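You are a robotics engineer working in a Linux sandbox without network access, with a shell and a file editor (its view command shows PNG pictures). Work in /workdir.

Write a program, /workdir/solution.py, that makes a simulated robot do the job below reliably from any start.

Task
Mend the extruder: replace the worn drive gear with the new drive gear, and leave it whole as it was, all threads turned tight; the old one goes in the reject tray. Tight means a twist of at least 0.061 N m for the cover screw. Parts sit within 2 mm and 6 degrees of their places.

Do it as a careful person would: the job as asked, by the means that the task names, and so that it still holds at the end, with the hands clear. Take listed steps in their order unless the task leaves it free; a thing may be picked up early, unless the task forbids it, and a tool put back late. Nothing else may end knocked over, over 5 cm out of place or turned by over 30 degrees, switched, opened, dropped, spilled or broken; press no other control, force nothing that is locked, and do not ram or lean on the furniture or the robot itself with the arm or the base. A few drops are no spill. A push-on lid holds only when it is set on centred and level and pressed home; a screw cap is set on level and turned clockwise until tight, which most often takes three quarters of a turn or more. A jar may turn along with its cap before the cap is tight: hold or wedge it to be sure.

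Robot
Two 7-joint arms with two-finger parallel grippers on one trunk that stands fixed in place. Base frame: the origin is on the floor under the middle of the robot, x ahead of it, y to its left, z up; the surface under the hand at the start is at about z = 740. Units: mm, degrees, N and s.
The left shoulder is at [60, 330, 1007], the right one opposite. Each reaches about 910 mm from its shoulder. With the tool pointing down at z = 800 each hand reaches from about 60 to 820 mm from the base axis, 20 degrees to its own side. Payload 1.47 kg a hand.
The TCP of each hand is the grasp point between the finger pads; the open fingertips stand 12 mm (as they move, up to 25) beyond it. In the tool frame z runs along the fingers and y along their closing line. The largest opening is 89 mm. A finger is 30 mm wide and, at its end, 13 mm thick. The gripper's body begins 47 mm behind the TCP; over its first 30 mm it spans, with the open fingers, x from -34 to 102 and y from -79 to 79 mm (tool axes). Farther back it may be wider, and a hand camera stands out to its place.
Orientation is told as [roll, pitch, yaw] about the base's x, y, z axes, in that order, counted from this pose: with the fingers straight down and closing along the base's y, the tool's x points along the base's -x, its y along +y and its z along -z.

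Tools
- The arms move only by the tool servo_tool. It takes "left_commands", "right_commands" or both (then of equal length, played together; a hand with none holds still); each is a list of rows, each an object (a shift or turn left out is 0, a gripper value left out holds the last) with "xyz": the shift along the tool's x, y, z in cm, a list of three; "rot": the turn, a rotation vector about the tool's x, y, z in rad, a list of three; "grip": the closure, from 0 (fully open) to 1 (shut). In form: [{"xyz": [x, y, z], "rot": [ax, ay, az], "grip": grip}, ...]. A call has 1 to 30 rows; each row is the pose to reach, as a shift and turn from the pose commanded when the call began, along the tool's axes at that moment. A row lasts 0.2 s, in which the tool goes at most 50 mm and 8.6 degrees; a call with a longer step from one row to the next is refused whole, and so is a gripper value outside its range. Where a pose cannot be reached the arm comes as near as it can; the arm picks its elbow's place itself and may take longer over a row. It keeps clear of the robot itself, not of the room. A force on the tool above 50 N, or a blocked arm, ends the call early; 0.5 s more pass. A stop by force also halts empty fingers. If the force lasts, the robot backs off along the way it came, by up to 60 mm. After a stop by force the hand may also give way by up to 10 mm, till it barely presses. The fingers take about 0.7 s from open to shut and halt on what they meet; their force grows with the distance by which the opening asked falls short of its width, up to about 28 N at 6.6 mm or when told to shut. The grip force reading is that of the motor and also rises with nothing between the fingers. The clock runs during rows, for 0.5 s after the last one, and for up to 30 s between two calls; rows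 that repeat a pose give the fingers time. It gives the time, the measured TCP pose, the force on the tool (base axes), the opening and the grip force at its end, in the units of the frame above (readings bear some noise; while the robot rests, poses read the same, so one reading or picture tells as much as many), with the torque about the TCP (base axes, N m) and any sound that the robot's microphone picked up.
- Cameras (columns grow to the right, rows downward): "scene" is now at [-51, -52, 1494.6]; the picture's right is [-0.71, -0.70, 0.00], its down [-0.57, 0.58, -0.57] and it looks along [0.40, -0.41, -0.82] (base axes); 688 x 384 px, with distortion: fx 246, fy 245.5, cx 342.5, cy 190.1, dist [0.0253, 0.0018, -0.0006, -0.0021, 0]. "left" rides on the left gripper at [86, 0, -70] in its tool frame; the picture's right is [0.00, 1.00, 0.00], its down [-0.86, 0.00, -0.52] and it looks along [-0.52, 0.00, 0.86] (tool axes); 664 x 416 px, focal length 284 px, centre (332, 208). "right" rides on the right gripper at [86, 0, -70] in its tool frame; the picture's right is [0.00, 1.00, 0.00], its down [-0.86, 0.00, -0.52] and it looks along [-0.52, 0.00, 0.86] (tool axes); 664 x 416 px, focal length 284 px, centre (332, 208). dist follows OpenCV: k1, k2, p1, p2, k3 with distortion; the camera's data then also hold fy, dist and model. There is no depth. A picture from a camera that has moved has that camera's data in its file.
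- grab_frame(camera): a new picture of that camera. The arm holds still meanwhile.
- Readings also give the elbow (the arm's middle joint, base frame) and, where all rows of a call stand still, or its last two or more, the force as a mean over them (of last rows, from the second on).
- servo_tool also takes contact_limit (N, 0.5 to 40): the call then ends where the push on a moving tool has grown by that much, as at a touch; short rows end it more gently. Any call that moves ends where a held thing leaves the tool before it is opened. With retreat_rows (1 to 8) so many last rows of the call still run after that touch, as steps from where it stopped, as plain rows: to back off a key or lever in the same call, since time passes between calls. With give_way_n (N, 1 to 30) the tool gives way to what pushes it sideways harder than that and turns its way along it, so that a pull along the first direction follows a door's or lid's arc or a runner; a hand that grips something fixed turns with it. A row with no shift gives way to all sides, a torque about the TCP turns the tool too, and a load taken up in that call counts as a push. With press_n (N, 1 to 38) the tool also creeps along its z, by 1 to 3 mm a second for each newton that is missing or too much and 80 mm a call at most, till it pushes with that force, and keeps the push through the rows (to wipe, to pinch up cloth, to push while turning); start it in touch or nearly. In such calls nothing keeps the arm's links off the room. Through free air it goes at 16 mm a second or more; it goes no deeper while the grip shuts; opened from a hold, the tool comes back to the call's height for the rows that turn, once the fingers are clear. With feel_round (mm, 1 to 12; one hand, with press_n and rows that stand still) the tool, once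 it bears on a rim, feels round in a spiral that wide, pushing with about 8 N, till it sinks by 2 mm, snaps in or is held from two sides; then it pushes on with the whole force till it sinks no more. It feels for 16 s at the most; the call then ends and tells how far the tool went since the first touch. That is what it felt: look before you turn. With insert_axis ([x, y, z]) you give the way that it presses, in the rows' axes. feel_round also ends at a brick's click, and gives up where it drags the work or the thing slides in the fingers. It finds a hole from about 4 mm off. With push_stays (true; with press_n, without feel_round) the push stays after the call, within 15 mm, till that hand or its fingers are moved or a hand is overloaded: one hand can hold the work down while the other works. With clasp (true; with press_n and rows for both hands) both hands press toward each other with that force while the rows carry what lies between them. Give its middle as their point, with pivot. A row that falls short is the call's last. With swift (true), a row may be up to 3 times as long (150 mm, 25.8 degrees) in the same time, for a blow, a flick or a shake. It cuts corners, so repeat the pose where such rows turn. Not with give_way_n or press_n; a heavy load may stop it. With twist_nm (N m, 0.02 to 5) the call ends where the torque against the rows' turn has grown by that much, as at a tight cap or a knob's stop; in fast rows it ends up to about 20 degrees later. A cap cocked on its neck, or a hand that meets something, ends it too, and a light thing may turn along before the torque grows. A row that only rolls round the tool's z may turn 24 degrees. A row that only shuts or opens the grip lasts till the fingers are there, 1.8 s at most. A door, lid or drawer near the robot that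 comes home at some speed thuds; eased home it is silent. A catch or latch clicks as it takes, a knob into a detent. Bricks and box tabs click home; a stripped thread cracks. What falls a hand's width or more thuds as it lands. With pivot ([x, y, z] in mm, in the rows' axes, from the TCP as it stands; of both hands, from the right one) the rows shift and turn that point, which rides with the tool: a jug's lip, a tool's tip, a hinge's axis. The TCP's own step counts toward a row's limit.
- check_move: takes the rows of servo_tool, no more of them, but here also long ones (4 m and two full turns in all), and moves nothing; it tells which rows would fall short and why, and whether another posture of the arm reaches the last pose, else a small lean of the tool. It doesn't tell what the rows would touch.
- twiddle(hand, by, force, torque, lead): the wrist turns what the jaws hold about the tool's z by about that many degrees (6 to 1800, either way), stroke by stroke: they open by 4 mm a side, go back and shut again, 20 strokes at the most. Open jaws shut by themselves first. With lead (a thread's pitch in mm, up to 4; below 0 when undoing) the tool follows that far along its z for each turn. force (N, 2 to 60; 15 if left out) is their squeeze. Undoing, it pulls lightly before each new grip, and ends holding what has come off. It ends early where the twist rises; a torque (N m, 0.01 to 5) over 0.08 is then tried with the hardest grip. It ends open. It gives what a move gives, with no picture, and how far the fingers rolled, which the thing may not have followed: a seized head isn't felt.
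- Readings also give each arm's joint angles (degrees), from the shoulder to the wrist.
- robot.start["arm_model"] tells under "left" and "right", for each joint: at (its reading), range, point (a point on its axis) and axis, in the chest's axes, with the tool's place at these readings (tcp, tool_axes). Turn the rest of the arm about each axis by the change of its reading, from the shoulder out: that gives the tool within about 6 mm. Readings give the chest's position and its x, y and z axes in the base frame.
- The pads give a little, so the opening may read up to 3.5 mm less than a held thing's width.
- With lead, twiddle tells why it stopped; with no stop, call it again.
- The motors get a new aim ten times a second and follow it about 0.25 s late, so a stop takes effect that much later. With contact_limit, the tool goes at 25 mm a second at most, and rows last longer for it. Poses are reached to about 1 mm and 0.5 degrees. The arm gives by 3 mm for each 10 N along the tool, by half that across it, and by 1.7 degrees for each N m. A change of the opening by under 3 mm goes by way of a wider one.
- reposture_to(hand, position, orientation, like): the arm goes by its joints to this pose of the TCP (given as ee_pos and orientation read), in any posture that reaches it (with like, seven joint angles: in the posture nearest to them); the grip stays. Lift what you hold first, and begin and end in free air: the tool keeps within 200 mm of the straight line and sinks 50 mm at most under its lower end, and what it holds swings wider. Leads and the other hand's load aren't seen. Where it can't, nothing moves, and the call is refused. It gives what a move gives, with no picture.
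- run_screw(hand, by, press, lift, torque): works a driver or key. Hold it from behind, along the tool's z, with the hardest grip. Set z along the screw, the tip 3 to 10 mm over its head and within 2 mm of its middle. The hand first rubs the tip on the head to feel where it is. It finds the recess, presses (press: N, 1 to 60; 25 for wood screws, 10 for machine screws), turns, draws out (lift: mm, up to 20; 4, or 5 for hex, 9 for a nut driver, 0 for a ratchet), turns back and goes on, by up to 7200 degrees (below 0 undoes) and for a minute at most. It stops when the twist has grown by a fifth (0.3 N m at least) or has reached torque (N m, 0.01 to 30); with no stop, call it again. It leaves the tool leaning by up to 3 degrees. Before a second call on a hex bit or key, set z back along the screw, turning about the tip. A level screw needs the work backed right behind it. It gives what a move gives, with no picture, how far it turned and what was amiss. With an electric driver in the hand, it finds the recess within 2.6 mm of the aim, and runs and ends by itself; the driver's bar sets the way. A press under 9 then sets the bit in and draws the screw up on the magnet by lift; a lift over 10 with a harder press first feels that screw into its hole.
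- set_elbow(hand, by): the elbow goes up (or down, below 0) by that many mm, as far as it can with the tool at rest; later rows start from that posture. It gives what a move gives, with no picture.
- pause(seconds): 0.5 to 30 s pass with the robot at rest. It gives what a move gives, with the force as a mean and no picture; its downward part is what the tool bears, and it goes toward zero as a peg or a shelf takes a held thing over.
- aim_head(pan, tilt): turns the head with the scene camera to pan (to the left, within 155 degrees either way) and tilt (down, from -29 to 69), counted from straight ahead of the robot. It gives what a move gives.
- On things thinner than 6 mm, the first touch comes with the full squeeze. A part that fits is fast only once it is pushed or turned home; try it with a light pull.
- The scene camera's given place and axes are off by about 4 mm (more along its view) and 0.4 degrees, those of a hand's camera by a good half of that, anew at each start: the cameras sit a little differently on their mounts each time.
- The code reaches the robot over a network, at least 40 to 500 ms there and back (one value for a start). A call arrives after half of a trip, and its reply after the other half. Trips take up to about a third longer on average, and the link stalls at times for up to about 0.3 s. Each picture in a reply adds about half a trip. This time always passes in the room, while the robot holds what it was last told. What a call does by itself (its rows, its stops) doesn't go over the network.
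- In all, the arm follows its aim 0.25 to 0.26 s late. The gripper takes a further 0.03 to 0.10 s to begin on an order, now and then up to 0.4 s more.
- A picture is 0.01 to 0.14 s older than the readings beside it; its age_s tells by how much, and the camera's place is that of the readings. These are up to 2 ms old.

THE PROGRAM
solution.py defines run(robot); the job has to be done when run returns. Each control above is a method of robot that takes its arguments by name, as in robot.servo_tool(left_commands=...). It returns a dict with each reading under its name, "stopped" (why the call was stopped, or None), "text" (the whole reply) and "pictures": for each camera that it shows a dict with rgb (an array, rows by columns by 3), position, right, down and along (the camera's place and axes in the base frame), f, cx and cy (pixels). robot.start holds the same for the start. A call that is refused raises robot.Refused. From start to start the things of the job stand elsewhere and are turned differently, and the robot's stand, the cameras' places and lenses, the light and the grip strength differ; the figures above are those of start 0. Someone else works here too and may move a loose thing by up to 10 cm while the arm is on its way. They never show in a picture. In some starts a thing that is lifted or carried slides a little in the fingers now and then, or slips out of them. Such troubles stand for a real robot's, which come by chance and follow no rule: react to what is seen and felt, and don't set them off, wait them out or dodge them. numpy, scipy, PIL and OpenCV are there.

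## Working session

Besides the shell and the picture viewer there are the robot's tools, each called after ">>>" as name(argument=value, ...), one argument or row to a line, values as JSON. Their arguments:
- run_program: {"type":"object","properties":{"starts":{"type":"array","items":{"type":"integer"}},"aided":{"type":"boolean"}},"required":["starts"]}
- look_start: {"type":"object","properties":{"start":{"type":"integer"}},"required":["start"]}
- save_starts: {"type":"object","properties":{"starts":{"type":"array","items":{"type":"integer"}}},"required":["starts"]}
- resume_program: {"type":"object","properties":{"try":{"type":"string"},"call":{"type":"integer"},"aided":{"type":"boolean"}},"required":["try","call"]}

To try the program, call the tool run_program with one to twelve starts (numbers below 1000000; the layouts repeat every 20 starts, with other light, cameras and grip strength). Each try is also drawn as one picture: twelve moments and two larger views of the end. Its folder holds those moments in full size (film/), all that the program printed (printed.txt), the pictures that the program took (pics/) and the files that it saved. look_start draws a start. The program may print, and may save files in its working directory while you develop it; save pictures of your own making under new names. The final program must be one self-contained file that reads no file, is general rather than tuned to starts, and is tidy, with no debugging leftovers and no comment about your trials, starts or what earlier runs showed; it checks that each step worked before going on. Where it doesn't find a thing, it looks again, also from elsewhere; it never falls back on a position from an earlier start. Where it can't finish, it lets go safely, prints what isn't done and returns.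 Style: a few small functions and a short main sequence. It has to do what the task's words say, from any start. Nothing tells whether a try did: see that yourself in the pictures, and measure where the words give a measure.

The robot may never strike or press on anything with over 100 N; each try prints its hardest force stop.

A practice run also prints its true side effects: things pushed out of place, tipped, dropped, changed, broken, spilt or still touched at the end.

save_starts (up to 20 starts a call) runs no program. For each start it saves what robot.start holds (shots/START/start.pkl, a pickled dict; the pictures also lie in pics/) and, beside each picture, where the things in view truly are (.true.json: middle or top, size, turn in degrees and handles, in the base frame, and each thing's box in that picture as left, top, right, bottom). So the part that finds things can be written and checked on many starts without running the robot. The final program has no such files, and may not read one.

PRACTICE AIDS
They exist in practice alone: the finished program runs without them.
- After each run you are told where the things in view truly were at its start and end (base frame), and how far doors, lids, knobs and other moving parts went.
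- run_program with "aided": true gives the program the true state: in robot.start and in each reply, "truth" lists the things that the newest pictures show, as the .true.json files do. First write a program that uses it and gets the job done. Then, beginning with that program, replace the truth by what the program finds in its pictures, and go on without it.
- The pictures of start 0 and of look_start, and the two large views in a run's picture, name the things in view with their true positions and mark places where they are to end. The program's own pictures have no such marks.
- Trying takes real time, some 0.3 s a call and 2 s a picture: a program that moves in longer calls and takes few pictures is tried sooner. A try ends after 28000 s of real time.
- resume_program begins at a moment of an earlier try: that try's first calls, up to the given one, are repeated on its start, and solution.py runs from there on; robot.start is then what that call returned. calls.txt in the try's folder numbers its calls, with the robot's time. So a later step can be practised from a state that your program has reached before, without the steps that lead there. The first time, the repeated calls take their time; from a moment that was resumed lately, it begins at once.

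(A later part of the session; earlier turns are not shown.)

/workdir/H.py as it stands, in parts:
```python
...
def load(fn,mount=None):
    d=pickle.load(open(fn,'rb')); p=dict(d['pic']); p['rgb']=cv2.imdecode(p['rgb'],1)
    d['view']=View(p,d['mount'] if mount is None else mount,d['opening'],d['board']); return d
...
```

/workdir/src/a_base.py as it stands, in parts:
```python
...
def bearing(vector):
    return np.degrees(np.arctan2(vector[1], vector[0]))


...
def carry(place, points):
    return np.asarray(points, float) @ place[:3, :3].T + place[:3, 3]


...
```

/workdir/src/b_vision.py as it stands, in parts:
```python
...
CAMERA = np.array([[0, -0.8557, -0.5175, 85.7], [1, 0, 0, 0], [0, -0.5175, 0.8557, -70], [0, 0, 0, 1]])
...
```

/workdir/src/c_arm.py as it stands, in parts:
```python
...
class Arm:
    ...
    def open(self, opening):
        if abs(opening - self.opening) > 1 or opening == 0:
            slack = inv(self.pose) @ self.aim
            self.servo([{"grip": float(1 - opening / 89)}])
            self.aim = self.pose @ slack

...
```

>>> run_program(
  starts=[100,101,102,103,104,105,106,107,108,109,110,111],
)

```text
start 100: the program ran to its end; ended at 712 s after 245 calls; force stops 0; side effects: none; picture: runs/043_start100/film.png
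truly, at the start (base frame, mm): extruder middle [323.0, -150.0, 786.0], turned -37.0 degrees; extruder cover middle [324.0, -148.0, 824.0], turned -37.0 degrees; new drive gear middle [447.0, -142.0, 755.0], turned -79.0 degrees; cover screw middle [335.0, -133.0, 823.0], turned -37.0 degrees; reject top [464.0, -318.0, 752.0], turned -91.0 degrees; hex screwdriver middle [324.0, -306.0, 809.0], turned -91.0 degrees; reject tray middle [464.0, -318.0, 759.0], turned -91.0 degrees; extruder kit board middle [388.0, -117.0, 770.0], turned -91.0 degrees; extruder leaflet middle [713.0, -151.0, 873.0], turned -99.0 degrees
truly, at the end (base frame, mm): extruder middle [323.0, -149.0, 786.0], turned -37.0 degrees; extruder cover middle [324.0, -148.0, 824.0], turned -36.0 degrees; cover screw middle [336.0, -132.0, 823.0], turned -59.0 degrees; worn drive gear middle [463.0, -319.0, 759.0], turned 8.0 degrees; reject top [464.0, -318.0, 752.0], turned -91.0 degrees; extruder kit board middle [388.0, -117.0, 770.0], turned -91.0 degrees; hex screwdriver middle [324.0, -306.0, 809.0], turned -91.0 degrees; reject tray middle [464.0, -318.0, 759.0], turned -91.0 degrees; extruder leaflet middle [713.0, -151.0, 873.0], turned -99.0 degrees

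start 101: the program ran to its end; ended at 692 s after 212 calls; force stops 0; side effects: none; picture: runs/043_start101/film.png
truly, at the start (base frame, mm): extruder middle [448.0, 126.0, 786.0], turned -104.0 degrees; extruder cover middle [449.0, 125.0, 824.0], turned -104.0 degrees; new drive gear middle [371.0, 27.0, 755.0], turned 11.0 degrees; cover screw middle [468.0, 120.0, 823.0], turned -104.0 degrees; reject top [511.0, -108.0, 752.0], turned -90.0 degrees; hex screwdriver middle [372.0, -98.0, 809.0], turned -90.0 degrees; reject tray middle [511.0, -108.0, 759.0], turned -90.0 degrees; extruder kit board middle [433.0, 92.0, 770.0], turned -90.0 degrees; extruder leaflet middle [742.0, 79.0, 873.0], turned -86.0 degrees
truly, at the end (base frame, mm): extruder middle [450.0, 125.0, 786.0], turned -104.0 degrees; extruder cover middle [451.0, 125.0, 824.0], turned -104.0 degrees; cover screw middle [470.0, 120.0, 823.0], turned -8.0 degrees; worn drive gear middle [513.0, -108.0, 759.0], turned -105.0 degrees; reject top [512.0, -108.0, 752.0], turned -90.0 degrees; extruder kit board middle [433.0, 92.0, 770.0], turned -90.0 degrees; hex screwdriver middle [372.0, -98.0, 809.0], turned -90.0 degrees; reject tray middle [512.0, -108.0, 759.0], turned -90.0 degrees; extruder leaflet middle [742.0, 79.0, 873.0], turned -86.0 degrees

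start 102: the program ran to its end; ended at 654 s after 208 calls; force stops 0; side effects: none; picture: runs/043_start102/film.png
truly, at the start (base frame, mm): extruder middle [437.0, 26.0, 786.0], turned -64.0 degrees; extruder cover middle [439.0, 26.0, 824.0], turned -64.0 degrees; new drive gear middle [253.0, 117.0, 755.0], turned 148.0 degrees; cover screw middle [456.0, 35.0, 823.0], turned -64.0 degrees; reject top [465.0, -171.0, 752.0], turned -91.0 degrees; hex screwdriver middle [325.0, -159.0, 809.0], turned -91.0 degrees; extruder kit board middle [387.0, 30.0, 770.0], turned -91.0 degrees; extruder leaflet middle [679.0, 24.0, 873.0], turned -90.0 degrees; reject tray middle [465.0, -171.0, 759.0], turned -91.0 degrees
truly, at the end (base frame, mm): extruder middle [438.0, 27.0, 786.0], turned -64.0 degrees; extruder cover middle [439.0, 28.0, 824.0], turned -64.0 degrees; new drive gear middle [438.0, 27.0, 812.0], turned 148.0 degrees; cover screw middle [457.0, 36.0, 823.0], turned -53.0 degrees; worn drive gear middle [468.0, -172.0, 759.0], turned -64.0 degrees; reject top [465.0, -171.0, 752.0], turned -91.0 degrees; extruder kit board middle [387.0, 30.0, 770.0], turned -91.0 degrees; extruder leaflet middle [679.0, 24.0, 873.0], turned -90.0 degrees; hex screwdriver middle [325.0, -159.0, 809.0], turned -91.0 degrees; reject tray middle [465.0, -171.0, 759.0], turned -91.0 degrees

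start 103: the program ran to its end; ended at 810 s after 235 calls; force stops 0; side effects: none; picture: runs/043_start103/film.png
truly, at the start (base frame, mm): extruder middle [468.0, -54.0, 786.0], turned -106.0 degrees; extruder cover middle [469.0, -54.0, 824.0], turned -106.0 degrees; new drive gear middle [340.0, -147.0, 755.0], turned 67.0 degrees; cover screw middle [488.0, -60.0, 823.0], turned -106.0 degrees; reject top [507.0, -294.0, 752.0], turned -90.0 degrees; hex screwdriver middle [367.0, -285.0, 809.0], turned -90.0 degrees; extruder kit board middle [427.0, -95.0, 770.0], turned -90.0 degrees; extruder leaflet middle [737.0, -24.0, 873.0], turned -97.0 degrees; reject tray middle [507.0, -294.0, 759.0], turned -90.0 degrees
truly, at the end (base frame, mm): extruder middle [469.0, -55.0, 786.0], turned -108.0 degrees; extruder cover middle [470.0, -56.0, 824.0], turned -107.0 degrees; new drive gear middle [469.0, -55.0, 812.0], turned 66.0 degrees; cover screw middle [489.0, -62.0, 823.0], turned 25.0 degrees; worn drive gear middle [506.0, -293.0, 759.0], turned -105.0 degrees; reject top [507.0, -294.0, 752.0], turned -90.0 degrees; extruder kit board middle [427.0, -95.0, 770.0], turned -90.0 degrees; extruder leaflet middle [737.0, -24.0, 873.0], turned -97.0 degrees; hex screwdriver middle [367.0, -285.0, 809.0], turned -90.0 degrees; reject tray middle [507.0, -294.0, 759.0], turned -90.0 degrees

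start 104: the program ran to its end; ended at 673 s after 200 calls; force stops 0; side effects: none; picture: runs/043_start104/film.png
truly, at the start (base frame, mm): extruder middle [462.0, 119.0, 786.0], turned -133.0 degrees; extruder cover middle [463.0, 118.0, 824.0], turned -133.0 degrees; new drive gear middle [337.0, 152.0, 755.0], turned -93.0 degrees; cover screw middle [477.0, 105.0, 823.0], turned -133.0 degrees; reject top [473.0, -112.0, 752.0], turned -93.0 degrees; hex screwdriver middle [333.0, -96.0, 809.0], turned -93.0 degrees; reject tray middle [473.0, -112.0, 759.0], turned -93.0 degrees; extruder kit board middle [402.0, 91.0, 770.0], turned -93.0 degrees; extruder leaflet middle [730.0, 112.0, 873.0], turned -88.0 degrees
truly, at the end (base frame, mm): extruder middle [463.0, 118.0, 786.0], turned -134.0 degrees; extruder cover middle [464.0, 117.0, 824.0], turned -132.0 degrees; cover screw middle [478.0, 103.0, 823.0], turned -9.0 degrees; worn drive gear middle [473.0, -112.0, 759.0], turned -134.0 degrees; reject top [473.0, -112.0, 752.0], turned -93.0 degrees; extruder kit board middle [402.0, 91.0, 770.0], turned -93.0 degrees; hex screwdriver middle [333.0, -96.0, 809.0], turned -93.0 degrees; extruder leaflet middle [730.0, 112.0, 873.0], turned -88.0 degrees; reject tray middle [473.0, -112.0, 759.0], turned -93.0 degrees

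start 105: the program ran to its end; ended at 706 s after 207 calls; force stops 0; side effects: none; picture: runs/043_start105/film.png
truly, at the start (base frame, mm): extruder middle [415.0, -64.0, 786.0], turned -77.0 degrees; extruder cover middle [417.0, -64.0, 824.0], turned -77.0 degrees; new drive gear middle [322.0, -78.0, 755.0], turned -111.0 degrees; cover screw middle [436.0, -59.0, 823.0], turned -77.0 degrees; reject top [522.0, -232.0, 752.0], turned -89.0 degrees; hex screwdriver middle [382.0, -224.0, 809.0], turned -89.0 degrees; extruder kit board middle [440.0, -33.0, 770.0], turned -89.0 degrees; reject tray middle [522.0, -232.0, 759.0], turned -89.0 degrees; extruder leaflet middle [759.0, -101.0, 873.0], turned -82.0 degrees
truly, at the end (base frame, mm): extruder middle [416.0, -64.0, 786.0], turned -78.0 degrees; extruder cover middle [418.0, -64.0, 824.0], turned -77.0 degrees; new drive gear middle [416.0, -64.0, 812.0], turned -58.0 degrees; cover screw middle [437.0, -60.0, 823.0], turned 82.0 degrees; worn drive gear middle [521.0, -234.0, 759.0], turned -110.0 degrees; reject top [522.0, -232.0, 752.0], turned -89.0 degrees; extruder kit board middle [440.0, -33.0, 770.0], turned -89.0 degrees; hex screwdriver middle [382.0, -224.0, 809.0], turned -89.0 degrees; reject tray middle [522.0, -232.0, 759.0], turned -89.0 degrees; extruder leaflet middle [759.0, -101.0, 873.0], turned -82.0 degrees

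start 106: the program ran to its end; ended at 653 s after 199 calls; force stops 0; side effects: none; picture: runs/043_start106/film.png
truly, at the start (base frame, mm): extruder middle [461.0, 42.0, 787.0], turned -94.0 degrees; extruder cover middle [462.0, 42.0, 825.0], turned -94.0 degrees; new drive gear middle [339.0, 104.0, 755.0], turned -58.0 degrees; cover screw middle [482.0, 40.0, 824.0], turned -94.0 degrees; reject top [469.0, -83.0, 752.0], turned 1.0 degrees; hex screwdriver middle [373.0, -257.0, 809.0], turned -92.0 degrees; reject tray middle [469.0, -83.0, 759.0], turned 1.0 degrees; extruder kit board middle [438.0, -69.0, 770.0], turned -92.0 degrees
truly, at the end (base frame, mm): extruder middle [463.0, 43.0, 787.0], turned -94.0 degrees; extruder cover middle [464.0, 42.0, 825.0], turned -94.0 degrees; cover screw middle [484.0, 41.0, 824.0], turned 46.0 degrees; worn drive gear middle [469.0, -85.0, 759.0], turned -94.0 degrees; reject top [469.0, -83.0, 752.0], turned 1.0 degrees; reject tray middle [469.0, -83.0, 759.0], turned 1.0 degrees; extruder kit board middle [438.0, -69.0, 770.0], turned -92.0 degrees; hex screwdriver middle [373.0, -257.0, 809.0], turned -92.0 degrees; extruder leaflet middle [785.0, -86.0, 873.0], turned -77.0 degrees

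start 107: the program ran to its end; ended at 662 s after 194 calls; force stops 0; side effects: none; picture: runs/043_start107/film.png
truly, at the start (base frame, mm): extruder middle [327.0, 82.0, 786.0], turned -94.0 degrees; extruder cover middle [328.0, 82.0, 824.0], turned -94.0 degrees; new drive gear middle [306.0, 369.0, 755.0], turned 15.0 degrees; reject top [455.0, 199.0, 752.0], turned 74.0 degrees; hex screwdriver middle [335.0, -21.0, 809.0], turned -91.0 degrees; extruder kit board middle [399.0, 168.0, 770.0], turned -91.0 degrees; reject tray middle [455.0, 199.0, 759.0], turned 74.0 degrees; extruder leaflet middle [717.0, 169.0, 873.0], turned -99.0 degrees
truly, at the end (base frame, mm): extruder middle [328.0, 81.0, 786.0], turned -94.0 degrees; extruder cover middle [330.0, 82.0, 824.0], turned -94.0 degrees; cover screw middle [349.0, 80.0, 823.0], turned 5.0 degrees; worn drive gear middle [455.0, 199.0, 759.0], turned -139.0 degrees; reject top [455.0, 199.0, 752.0], turned 74.0 degrees; hex screwdriver middle [335.0, -21.0, 809.0], turned -91.0 degrees; extruder kit board middle [399.0, 168.0, 770.0], turned -91.0 degrees; reject tray middle [455.0, 199.0, 759.0], turned 74.0 degrees; extruder leaflet middle [717.0, 169.0, 873.0], turned -99.0 degrees

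start 108: the program ran to its end; ended at 689 s after 196 calls; force stops 0; side effects: none; picture: runs/043_start108/film.png
truly, at the start (base frame, mm): extruder middle [601.0, 94.0, 786.0], turned -111.0 degrees; extruder cover middle [602.0, 94.0, 824.0], turned -111.0 degrees; new drive gear middle [385.0, 208.0, 755.0], turned -126.0 degrees; cover screw middle [621.0, 87.0, 823.0], turned -111.0 degrees; reject top [457.0, -19.0, 752.0], turned 155.0 degrees; hex screwdriver middle [482.0, -147.0, 809.0], turned -90.0 degrees; reject tray middle [457.0, -19.0, 759.0], turned 155.0 degrees; extruder kit board middle [543.0, 43.0, 770.0], turned -90.0 degrees
truly, at the end (base frame, mm): extruder middle [602.0, 94.0, 786.0], turned -111.0 degrees; extruder cover middle [603.0, 93.0, 824.0], turned -111.0 degrees; cover screw middle [621.0, 87.0, 823.0], turned 37.0 degrees; worn drive gear middle [457.0, -19.0, 759.0], turned -111.0 degrees; reject top [457.0, -19.0, 752.0], turned 155.0 degrees; extruder kit board middle [543.0, 43.0, 770.0], turned -90.0 degrees; reject tray middle [457.0, -19.0, 759.0], turned 155.0 degrees; extruder leaflet middle [879.0, -11.0, 873.0], turned -102.0 degrees; hex screwdriver middle [482.0, -147.0, 809.0], turned -90.0 degrees

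start 109: the program ran to its end; ended at 660 s after 199 calls; force stops 0; side effects: none; picture: runs/043_start109/film.png
truly, at the start (base frame, mm): extruder middle [536.0, 47.0, 786.0], turned -72.0 degrees; extruder cover middle [537.0, 48.0, 824.0], turned -72.0 degrees; new drive gear middle [464.0, 336.0, 755.0], turned -10.0 degrees; cover screw middle [556.0, 54.0, 823.0], turned -72.0 degrees; reject top [640.0, -109.0, 752.0], turned -90.0 degrees; hex screwdriver middle [500.0, -99.0, 809.0], turned -90.0 degrees; reject tray middle [640.0, -109.0, 759.0], turned -90.0 degrees; extruder kit board middle [560.0, 91.0, 770.0], turned -90.0 degrees
truly, at the end (base frame, mm): extruder middle [537.0, 48.0, 786.0], turned -71.0 degrees; extruder cover middle [539.0, 48.0, 824.0], turned -71.0 degrees; cover screw middle [557.0, 54.0, 823.0], turned -79.0 degrees; worn drive gear middle [640.0, -109.0, 759.0], turned -161.0 degrees; reject top [640.0, -109.0, 752.0], turned -90.0 degrees; extruder kit board middle [560.0, 91.0, 770.0], turned -90.0 degrees; hex screwdriver middle [500.0, -99.0, 809.0], turned -90.0 degrees; reject tray middle [640.0, -109.0, 759.0], turned -90.0 degrees; extruder leaflet middle [874.0, 76.0, 873.0], turned -96.0 degrees

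start 110: the program ran to its end; ended at 2084 s after 288 calls; force stops 0; side effects: none; picture: runs/043_start110/film.png
truly, at the start (base frame, mm): extruder middle [490.0, 153.0, 786.0], turned -94.0 degrees; extruder cover middle [491.0, 153.0, 824.0], turned -94.0 degrees; new drive gear middle [503.0, 63.0, 755.0], turned 82.0 degrees; cover screw middle [511.0, 151.0, 823.0], turned -94.0 degrees; reject top [540.0, -89.0, 752.0], turned -90.0 degrees; hex screwdriver middle [400.0, -80.0, 809.0], turned -90.0 degrees; reject tray middle [540.0, -89.0, 759.0], turned -90.0 degrees; extruder kit board middle [458.0, 110.0, 770.0], turned -90.0 degrees; extruder leaflet middle [765.0, 23.0, 873.0], turned -84.0 degrees
truly, at the end (base frame, mm): extruder middle [495.0, 154.0, 786.0], turned -93.0 degrees; extruder cover middle [497.0, 154.0, 824.0], turned -93.0 degrees; cover screw middle [516.0, 153.0, 823.0], turned 26.0 degrees; worn drive gear middle [539.0, -91.0, 759.0], turned -16.0 degrees; reject top [540.0, -89.0, 752.0], turned -90.0 degrees; extruder kit board middle [458.0, 110.0, 770.0], turned -90.0 degrees; hex screwdriver middle [400.0, -80.0, 809.0], turned -90.0 degrees; extruder leaflet middle [765.0, 23.0, 873.0], turned -84.0 degrees; reject tray middle [540.0, -89.0, 759.0], turned -90.0 degrees

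start 111: the program ran to its end; ended at 818 s after 260 calls; force stops 0; side effects: none; picture: runs/043_start111/film.png
truly, at the start (base frame, mm): extruder middle [503.0, 29.0, 786.0], turned -39.0 degrees; extruder cover middle [504.0, 30.0, 824.0], turned -39.0 degrees; new drive gear middle [400.0, 52.0, 755.0], turned 56.0 degrees; cover screw middle [516.0, 46.0, 823.0], turned -39.0 degrees; reject top [532.0, -181.0, 752.0], turned -91.0 degrees; hex screwdriver middle [393.0, -168.0, 809.0], turned -91.0 degrees; extruder kit board middle [456.0, 21.0, 770.0], turned -91.0 degrees; reject tray middle [532.0, -181.0, 759.0], turned -91.0 degrees; extruder leaflet middle [769.0, 68.0, 873.0], turned -95.0 degrees
truly, at the end (base frame, mm): extruder middle [504.0, 30.0, 786.0], turned -40.0 degrees; extruder cover middle [505.0, 31.0, 824.0], turned -40.0 degrees; new drive gear middle [504.0, 30.0, 812.0], turned 77.0 degrees; cover screw middle [517.0, 46.0, 823.0], turned 110.0 degrees; worn drive gear middle [533.0, -181.0, 759.0], turned -96.0 degrees; reject top [533.0, -181.0, 752.0], turned -91.0 degrees; extruder kit board middle [456.0, 21.0, 770.0], turned -91.0 degrees; hex screwdriver middle [393.0, -168.0, 809.0], turned -91.0 degrees; extruder leaflet middle [769.0, 68.0, 873.0], turned -95.0 degrees; reject tray middle [533.0, -181.0, 759.0], turned -91.0 degrees
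```

```bash
cd /workdir && ls runs/043_start110 runs/043_start110/film; ls runs/043_start110/pics | head -80 | tr '\n' ' '; echo; cat runs/043_start1*/printed.txt | head; sed -n '1,3p;150,156p' runs/043_start110/calls.txt | cut -c1-260; grep -c . runs/043_start110/calls.txt
```

```text
runs/043_start110:
calls.txt
film
film.png
pics
printed.txt
solution.py

runs/043_start110/film:
00_0s.png
01_26s.png
02_51s.png
03_211s.png
04_282s.png
05_355s.png
06_439s.png
07_676s.png
08_964s.png
09_1251s.png
10_1729s.png
11_2084s.png
000_left.json 000_left.png 000_right.json 000_right.png 000_scene.json 000_scene.png 005_left.json 005_left.png 009_right.json 009_right.png 014_left.json 014_left.png 019_left.json 019_left.png 025_left.json 025_left.png 030_left.json 030_left.png 036_left.json 036_left.png 040_left.json 040_left.png 059_left.json 059_left.png 063_left.json 063_left.png 081_left.json 081_left.png 086_left.json 086_left.png 090_left.json 090_left.png 108_left.json 108_left.png 116_left.json 116_left.png 121_left.json 121_left.png 125_left.json 125_left.png 137_left.json 137_left.png 140_left.json 140_left.png 153_left.json 153_left.png 157_left.json 157_left.png 171_left.json 171_left.png 174_left.json 174_left.png 187_left.json 187_left.png 191_left.json 191_left.png 219_left.json 219_left.png 223_left.json 223_left.png 245_left.json 245_left.png 249_left.json 249_left.png 273_left.json 273_left.png 277_left.json 277_left.png 304_left.json 304_left.png 308_left.json 308_left.png 
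1 1.4 s servo_tool
2 3.2 s reposture_to
3 7.3 s reposture_to
150 428.0 s servo_tool
151 428.1 s grab_frame
152 430.0 s servo_tool
153 432.6 s servo_tool
154 434.4 s servo_tool
155 438.4 s servo_tool
156 439.4 s servo_tool
288
```

View /workdir/runs/043_start110/film.png

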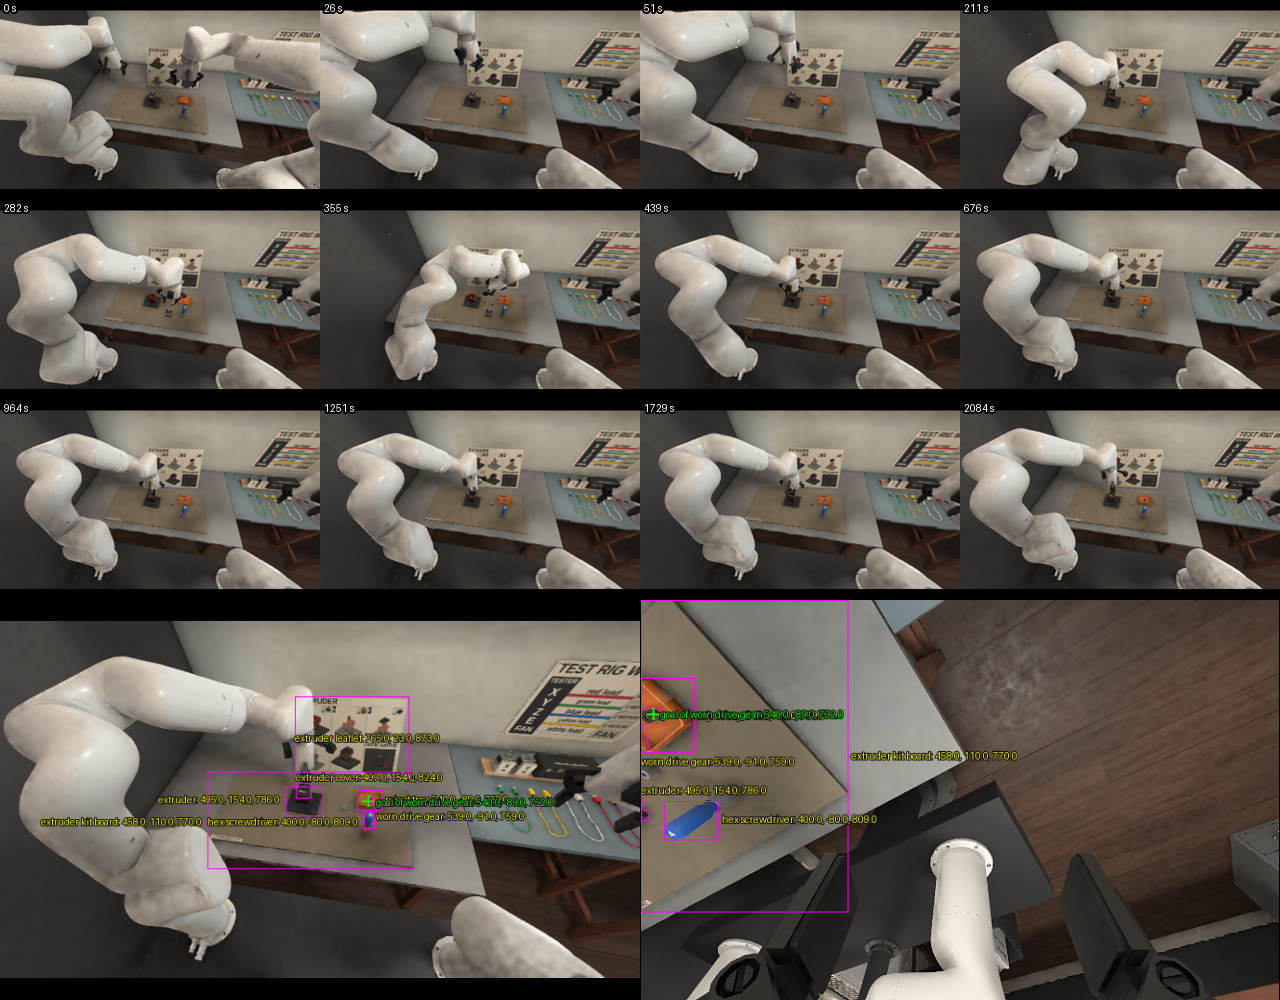

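```bash
cd /workdir && for r in runs/043_start1*; do echo -n "${r#runs/043_}: "; awk '{if($4=="twiddle") printf "#%s:%.0f ", $1, $2-p; p=$2}' $r/calls.txt; echo; done; grep -h "twiddle" runs/039_start90/log.txt runs/032_start50/log.txt | sed 's/   */ /g' | cut -c1-220
```

```text
start100: #36:62 #37:70 #38:29 #237:70 #238:71 
start101: #35:63 #36:70 #37:42 #204:69 #205:72 
start102: #37:61 #38:70 #39:29 #199:60 #200:67 #201:20 
start103: #37:62 #38:69 #39:42 #203:60 #204:68 #205:57 #228:33 
start104: #36:62 #37:70 #38:41 #192:68 #193:72 
start105: #37:74 #38:69 #39:29 #198:63 #199:69 #200:20 
start106: #52:74 #53:70 #54:30 #191:59 #192:74 
start107: #33:73 #34:68 #35:29 #186:68 #187:71 
start108: #33:74 #34:70 #35:29 #187:59 #188:67 #189:19 
start109: #35:63 #36:70 #37:29 #191:69 #192:72 
start110: #35:74 #36:69 #37:29 #176:68 #177:76 #178:64 #179:65 #180:62 #181:62 #204:63 #205:61 #225:61 #226:64 #227:71 #228:61 #229:62 #230:2 #252:64 #253:63 #254:61 #255:69 #256:63 #257:66 #278:60 #279:60 #280:70 #281:56 
start111: #34:62 #35:70 #36:42 #251:61 #252:67 #253:19 
138s #34 > twiddle {'by': -1800} left [510.8, 151.4, 857.4] F [0.2, -0.6, 0.3] w 13.60 rolled -900.0 heard None el 182 
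206s #35 > twiddle {'by': -1800} left [511.4, 151.5, 860.4] F [-0.9, 0.4, 0.6] w 13.60 rolled -890.0 heard None el 272 
262s #36 > twiddle {'by': -1800} left [510.8, 151.7, 864.7] F [-0.4, 1.0, -0.4] w 8.00 rolled -521.0 heard None el 282 it has come off its thread and is still held
613s #186 > twiddle {'by': 1800} left [512.2, 151.4, 857.7] F [-0.3, -0.1, -0.1] w 13.70 rolled 1250.0 heard None el 308 
693s #187 > twiddle {'by': 1800} left [511.9, 150.9, 855.6] F [0.2, -0.1, 0.0] w 14.00 rolled 913.0 heard None el 299 the twist at the wrist rose to the torque asked for
130s #34 > twiddle {'by': -1800} left [511.2, 151.1, 857.7] F [0.4, 0.1, 0.0] w 13.50 rolled -900.0 heard None el 185 
199s #35 > twiddle {'by': -1800} left [512.0, 150.6, 859.5] F [0.3, -0.1, 1.4] w 13.50 rolled -900.0 heard None el 185 
228s #36 > twiddle {'by': -1800} left [511.2, 151.4, 866.5] F [0.4, -0.1, 0.5] w 7.30 rolled -360.0 heard None el 181 it has come off its thread and is still held
568s #193 > twiddle {'by': 1800} left [511.9, 151.0, 857.2] F [-0.3, -0.8, 1.0] w 13.50 rolled 1250.0 heard None el 307 
639s #194 > twiddle {'by': 1800} left [512.0, 151.2, 855.6] F [-0.8, -0.4, -0.4] w 13.50 rolled 914.0 heard None el 298 the twist at the wrist rose to the torque asked for
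```

```bash
cd /workdir && cat > x4.py <<'E'
from H import *
import json
ims=[]
for n in (187,191,219,223,245,249,273,277,304,308):
    j=json.load(open(f'runs/043_start110/pics/{n}_left.json')); im=cv2.imread(f'runs/043_start110/pics/{n}_left.png')
    C=np.eye(4); C[:3]=np.array([j[k] for k in("right","down","along","position")]).T
    p=carry(inv(C),[514,152,829]); u=np.array([j['cx'],j['cy']])+j['f']*p[:2]/p[2]; s=120/(32*284/p[2])
    ims.append(cv2.warpAffine(im,np.array([[s,0,120-s*u[0]],[0,s,120-s*u[1]]]),(240,240),flags=cv2.INTER_CUBIC))
    T=C@inv(CAMERA); print(n,T[:3,3],round(bearing(T[:,0])))
cv2.imwrite('o.png',np.vstack([np.hstack(ims[0::2]),np.hstack(ims[1::2])]))
E
python x4.py
```

```text
187 [511.4 150.2 906.2] -3
191 [510.8 151.9 876.9] -3
219 [511.  153.9 903.5] -4
223 [512.6 150.6 877.4] -4
245 [513.1 151.8 905.3] -4
249 [514.2 150.  877.3] -3
273 [515.9 152.8 906. ] -3
277 [515.3 152.7 877.4] -3
304 [515.8 151.9 906.2] -3
308 [516.  152.6 877.7] -3
```

View /workdir/o.png

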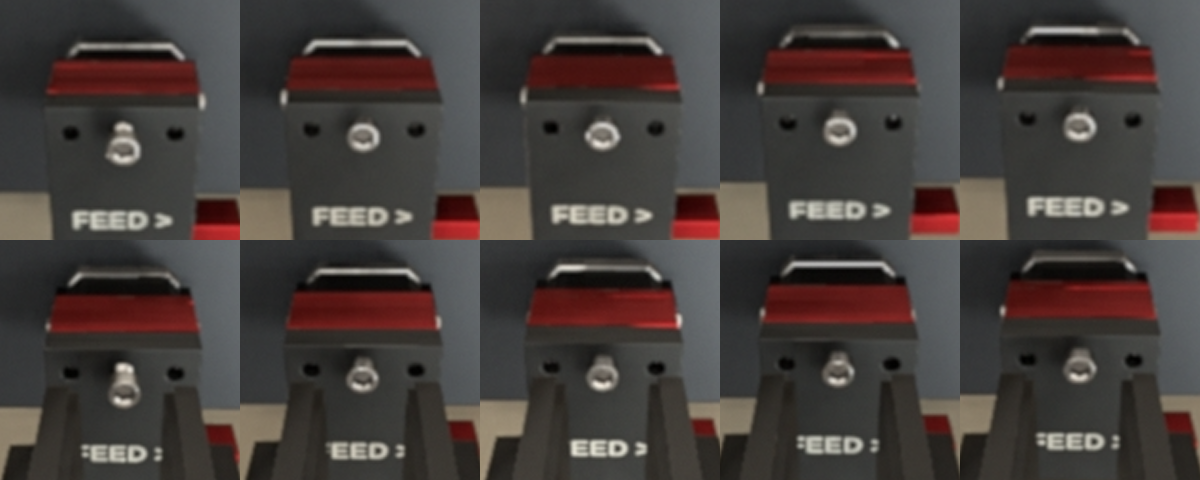

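```bash
cd /workdir; md5sum solution.py old/final_a.py; grep -n "def " src/e_job.py; grep -n "def twiddle" -A22 src/c_arm.py
```

```text
adc4eecd96d39129fa5d0233ed41efe3  solution.py
adc4eecd96d39129fa5d0233ed41efe3  old/final_a.py
14:    def __init__(self, name, grip, width, opening, stance=np.eye(4)):
18:    def points(self, grip):
22:def by_corner(x, z, lean, corner=-15):
27:def gear_holds(name):
38:def steep_holds(name, lying):
47:def righting_holds(name):
59:def close_in(bench, name, offset, opening):
78:def reach(bench, name, plans, route_of):
90:def standoff(arm, pose):
97:def fetch(bench, holds, target, berths):
99:    def room(offset, hold):
103:    def route_of(arm, plan):
127:def pick_up(bench, hold, pose):
145:def back_off(bench):
152:def check_hold(bench):
157:def tote(bench, place, floor=0):
170:def look_past(bench):
180:def lower(bench, berth):
187:def release(bench, place=None, mounted=False, lost=False):
200:def withdraw(bench):
206:def bare_spots(bench, name, near, yaw):
220:def park(bench, berth):
231:def set_aside(bench, holds):
241:def line_up(bench):
258:def seat_load(bench):
270:def point_at(bench, name, spot, stroke=(0, 0, 0)):
272:    def route_of(arm, plan):
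292:def support_under(bench, point_at_height):
301:def find_gear(bench, name, views, near):
303:    def admit(place):
323:def peer(bench, place, side):
325:    def route_of(arm, plan):
333:def examine(bench, name, near, sides=(-90, 90, 0, 160)):
352:def seek(bench, name):
366:def drag_out(bench, name):
368:    def promise(way):
386:def retrieve_gear(bench, name):
403:def rest_of(bench, name):
413:def retrieve_cover(bench):
427:def put_down(bench):
429:    def ease_of(berth):
445:def let_go(bench):
460:def straddle_screw(bench):
462:    def route_of(arm, plan):
476:def screw_standing(arm, on_cover):
489:def turn_screw(arm, **options):
498:def undo_screw(bench):
510:def lift_cover(bench):
518:def drop_in_tray(bench, holds):
532:def scrap_worn_gear(bench):
546:def slip_on(bench, name):
557:def mount_new_gear(bench):
577:def press_gear_home(bench):
589:def refit_cover(bench):
603:def tighten_screw(bench):
620:def attempt(bench, step, tries=8):
637:def run(robot):
101:    def twiddle(self, **options):
102-        return self.call("twiddle", hand=self.side, force=15, **options)
103-
104-    def azimuth(self, place):
105-        return bearing(place[:3, 3] - self.shoulder)
106-
107-    def hover(self, pose):
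108-        """The pose, drawn up and towards the shoulder to where the arm may swing freely."""
109-        out = (carry(pose, WRIST) - self.shoulder)[:2]
110-        return at_height(frame(*(out * min(0, 500 / norm(out) - 1))) @ pose, HOVER)
111-
112-    def rise(self, height):
113-        if self.pose[2, 3] < height - 3:
114-            self.move(at_height(self.aim, height))
115-
116-    def swing(self, pose, joints):
117-        """Go to a pose by way of the hovering height, taking on the given posture there."""
118-        if self.pose[2, 3] < HOVER - 30:
119-            self.move(self.hover(self.aim))
120-        self.reposture(self.hover(pose), joints)
121-        if apart(self.hover(pose), pose) > 1:
122-            self.move(pose)
123-
```

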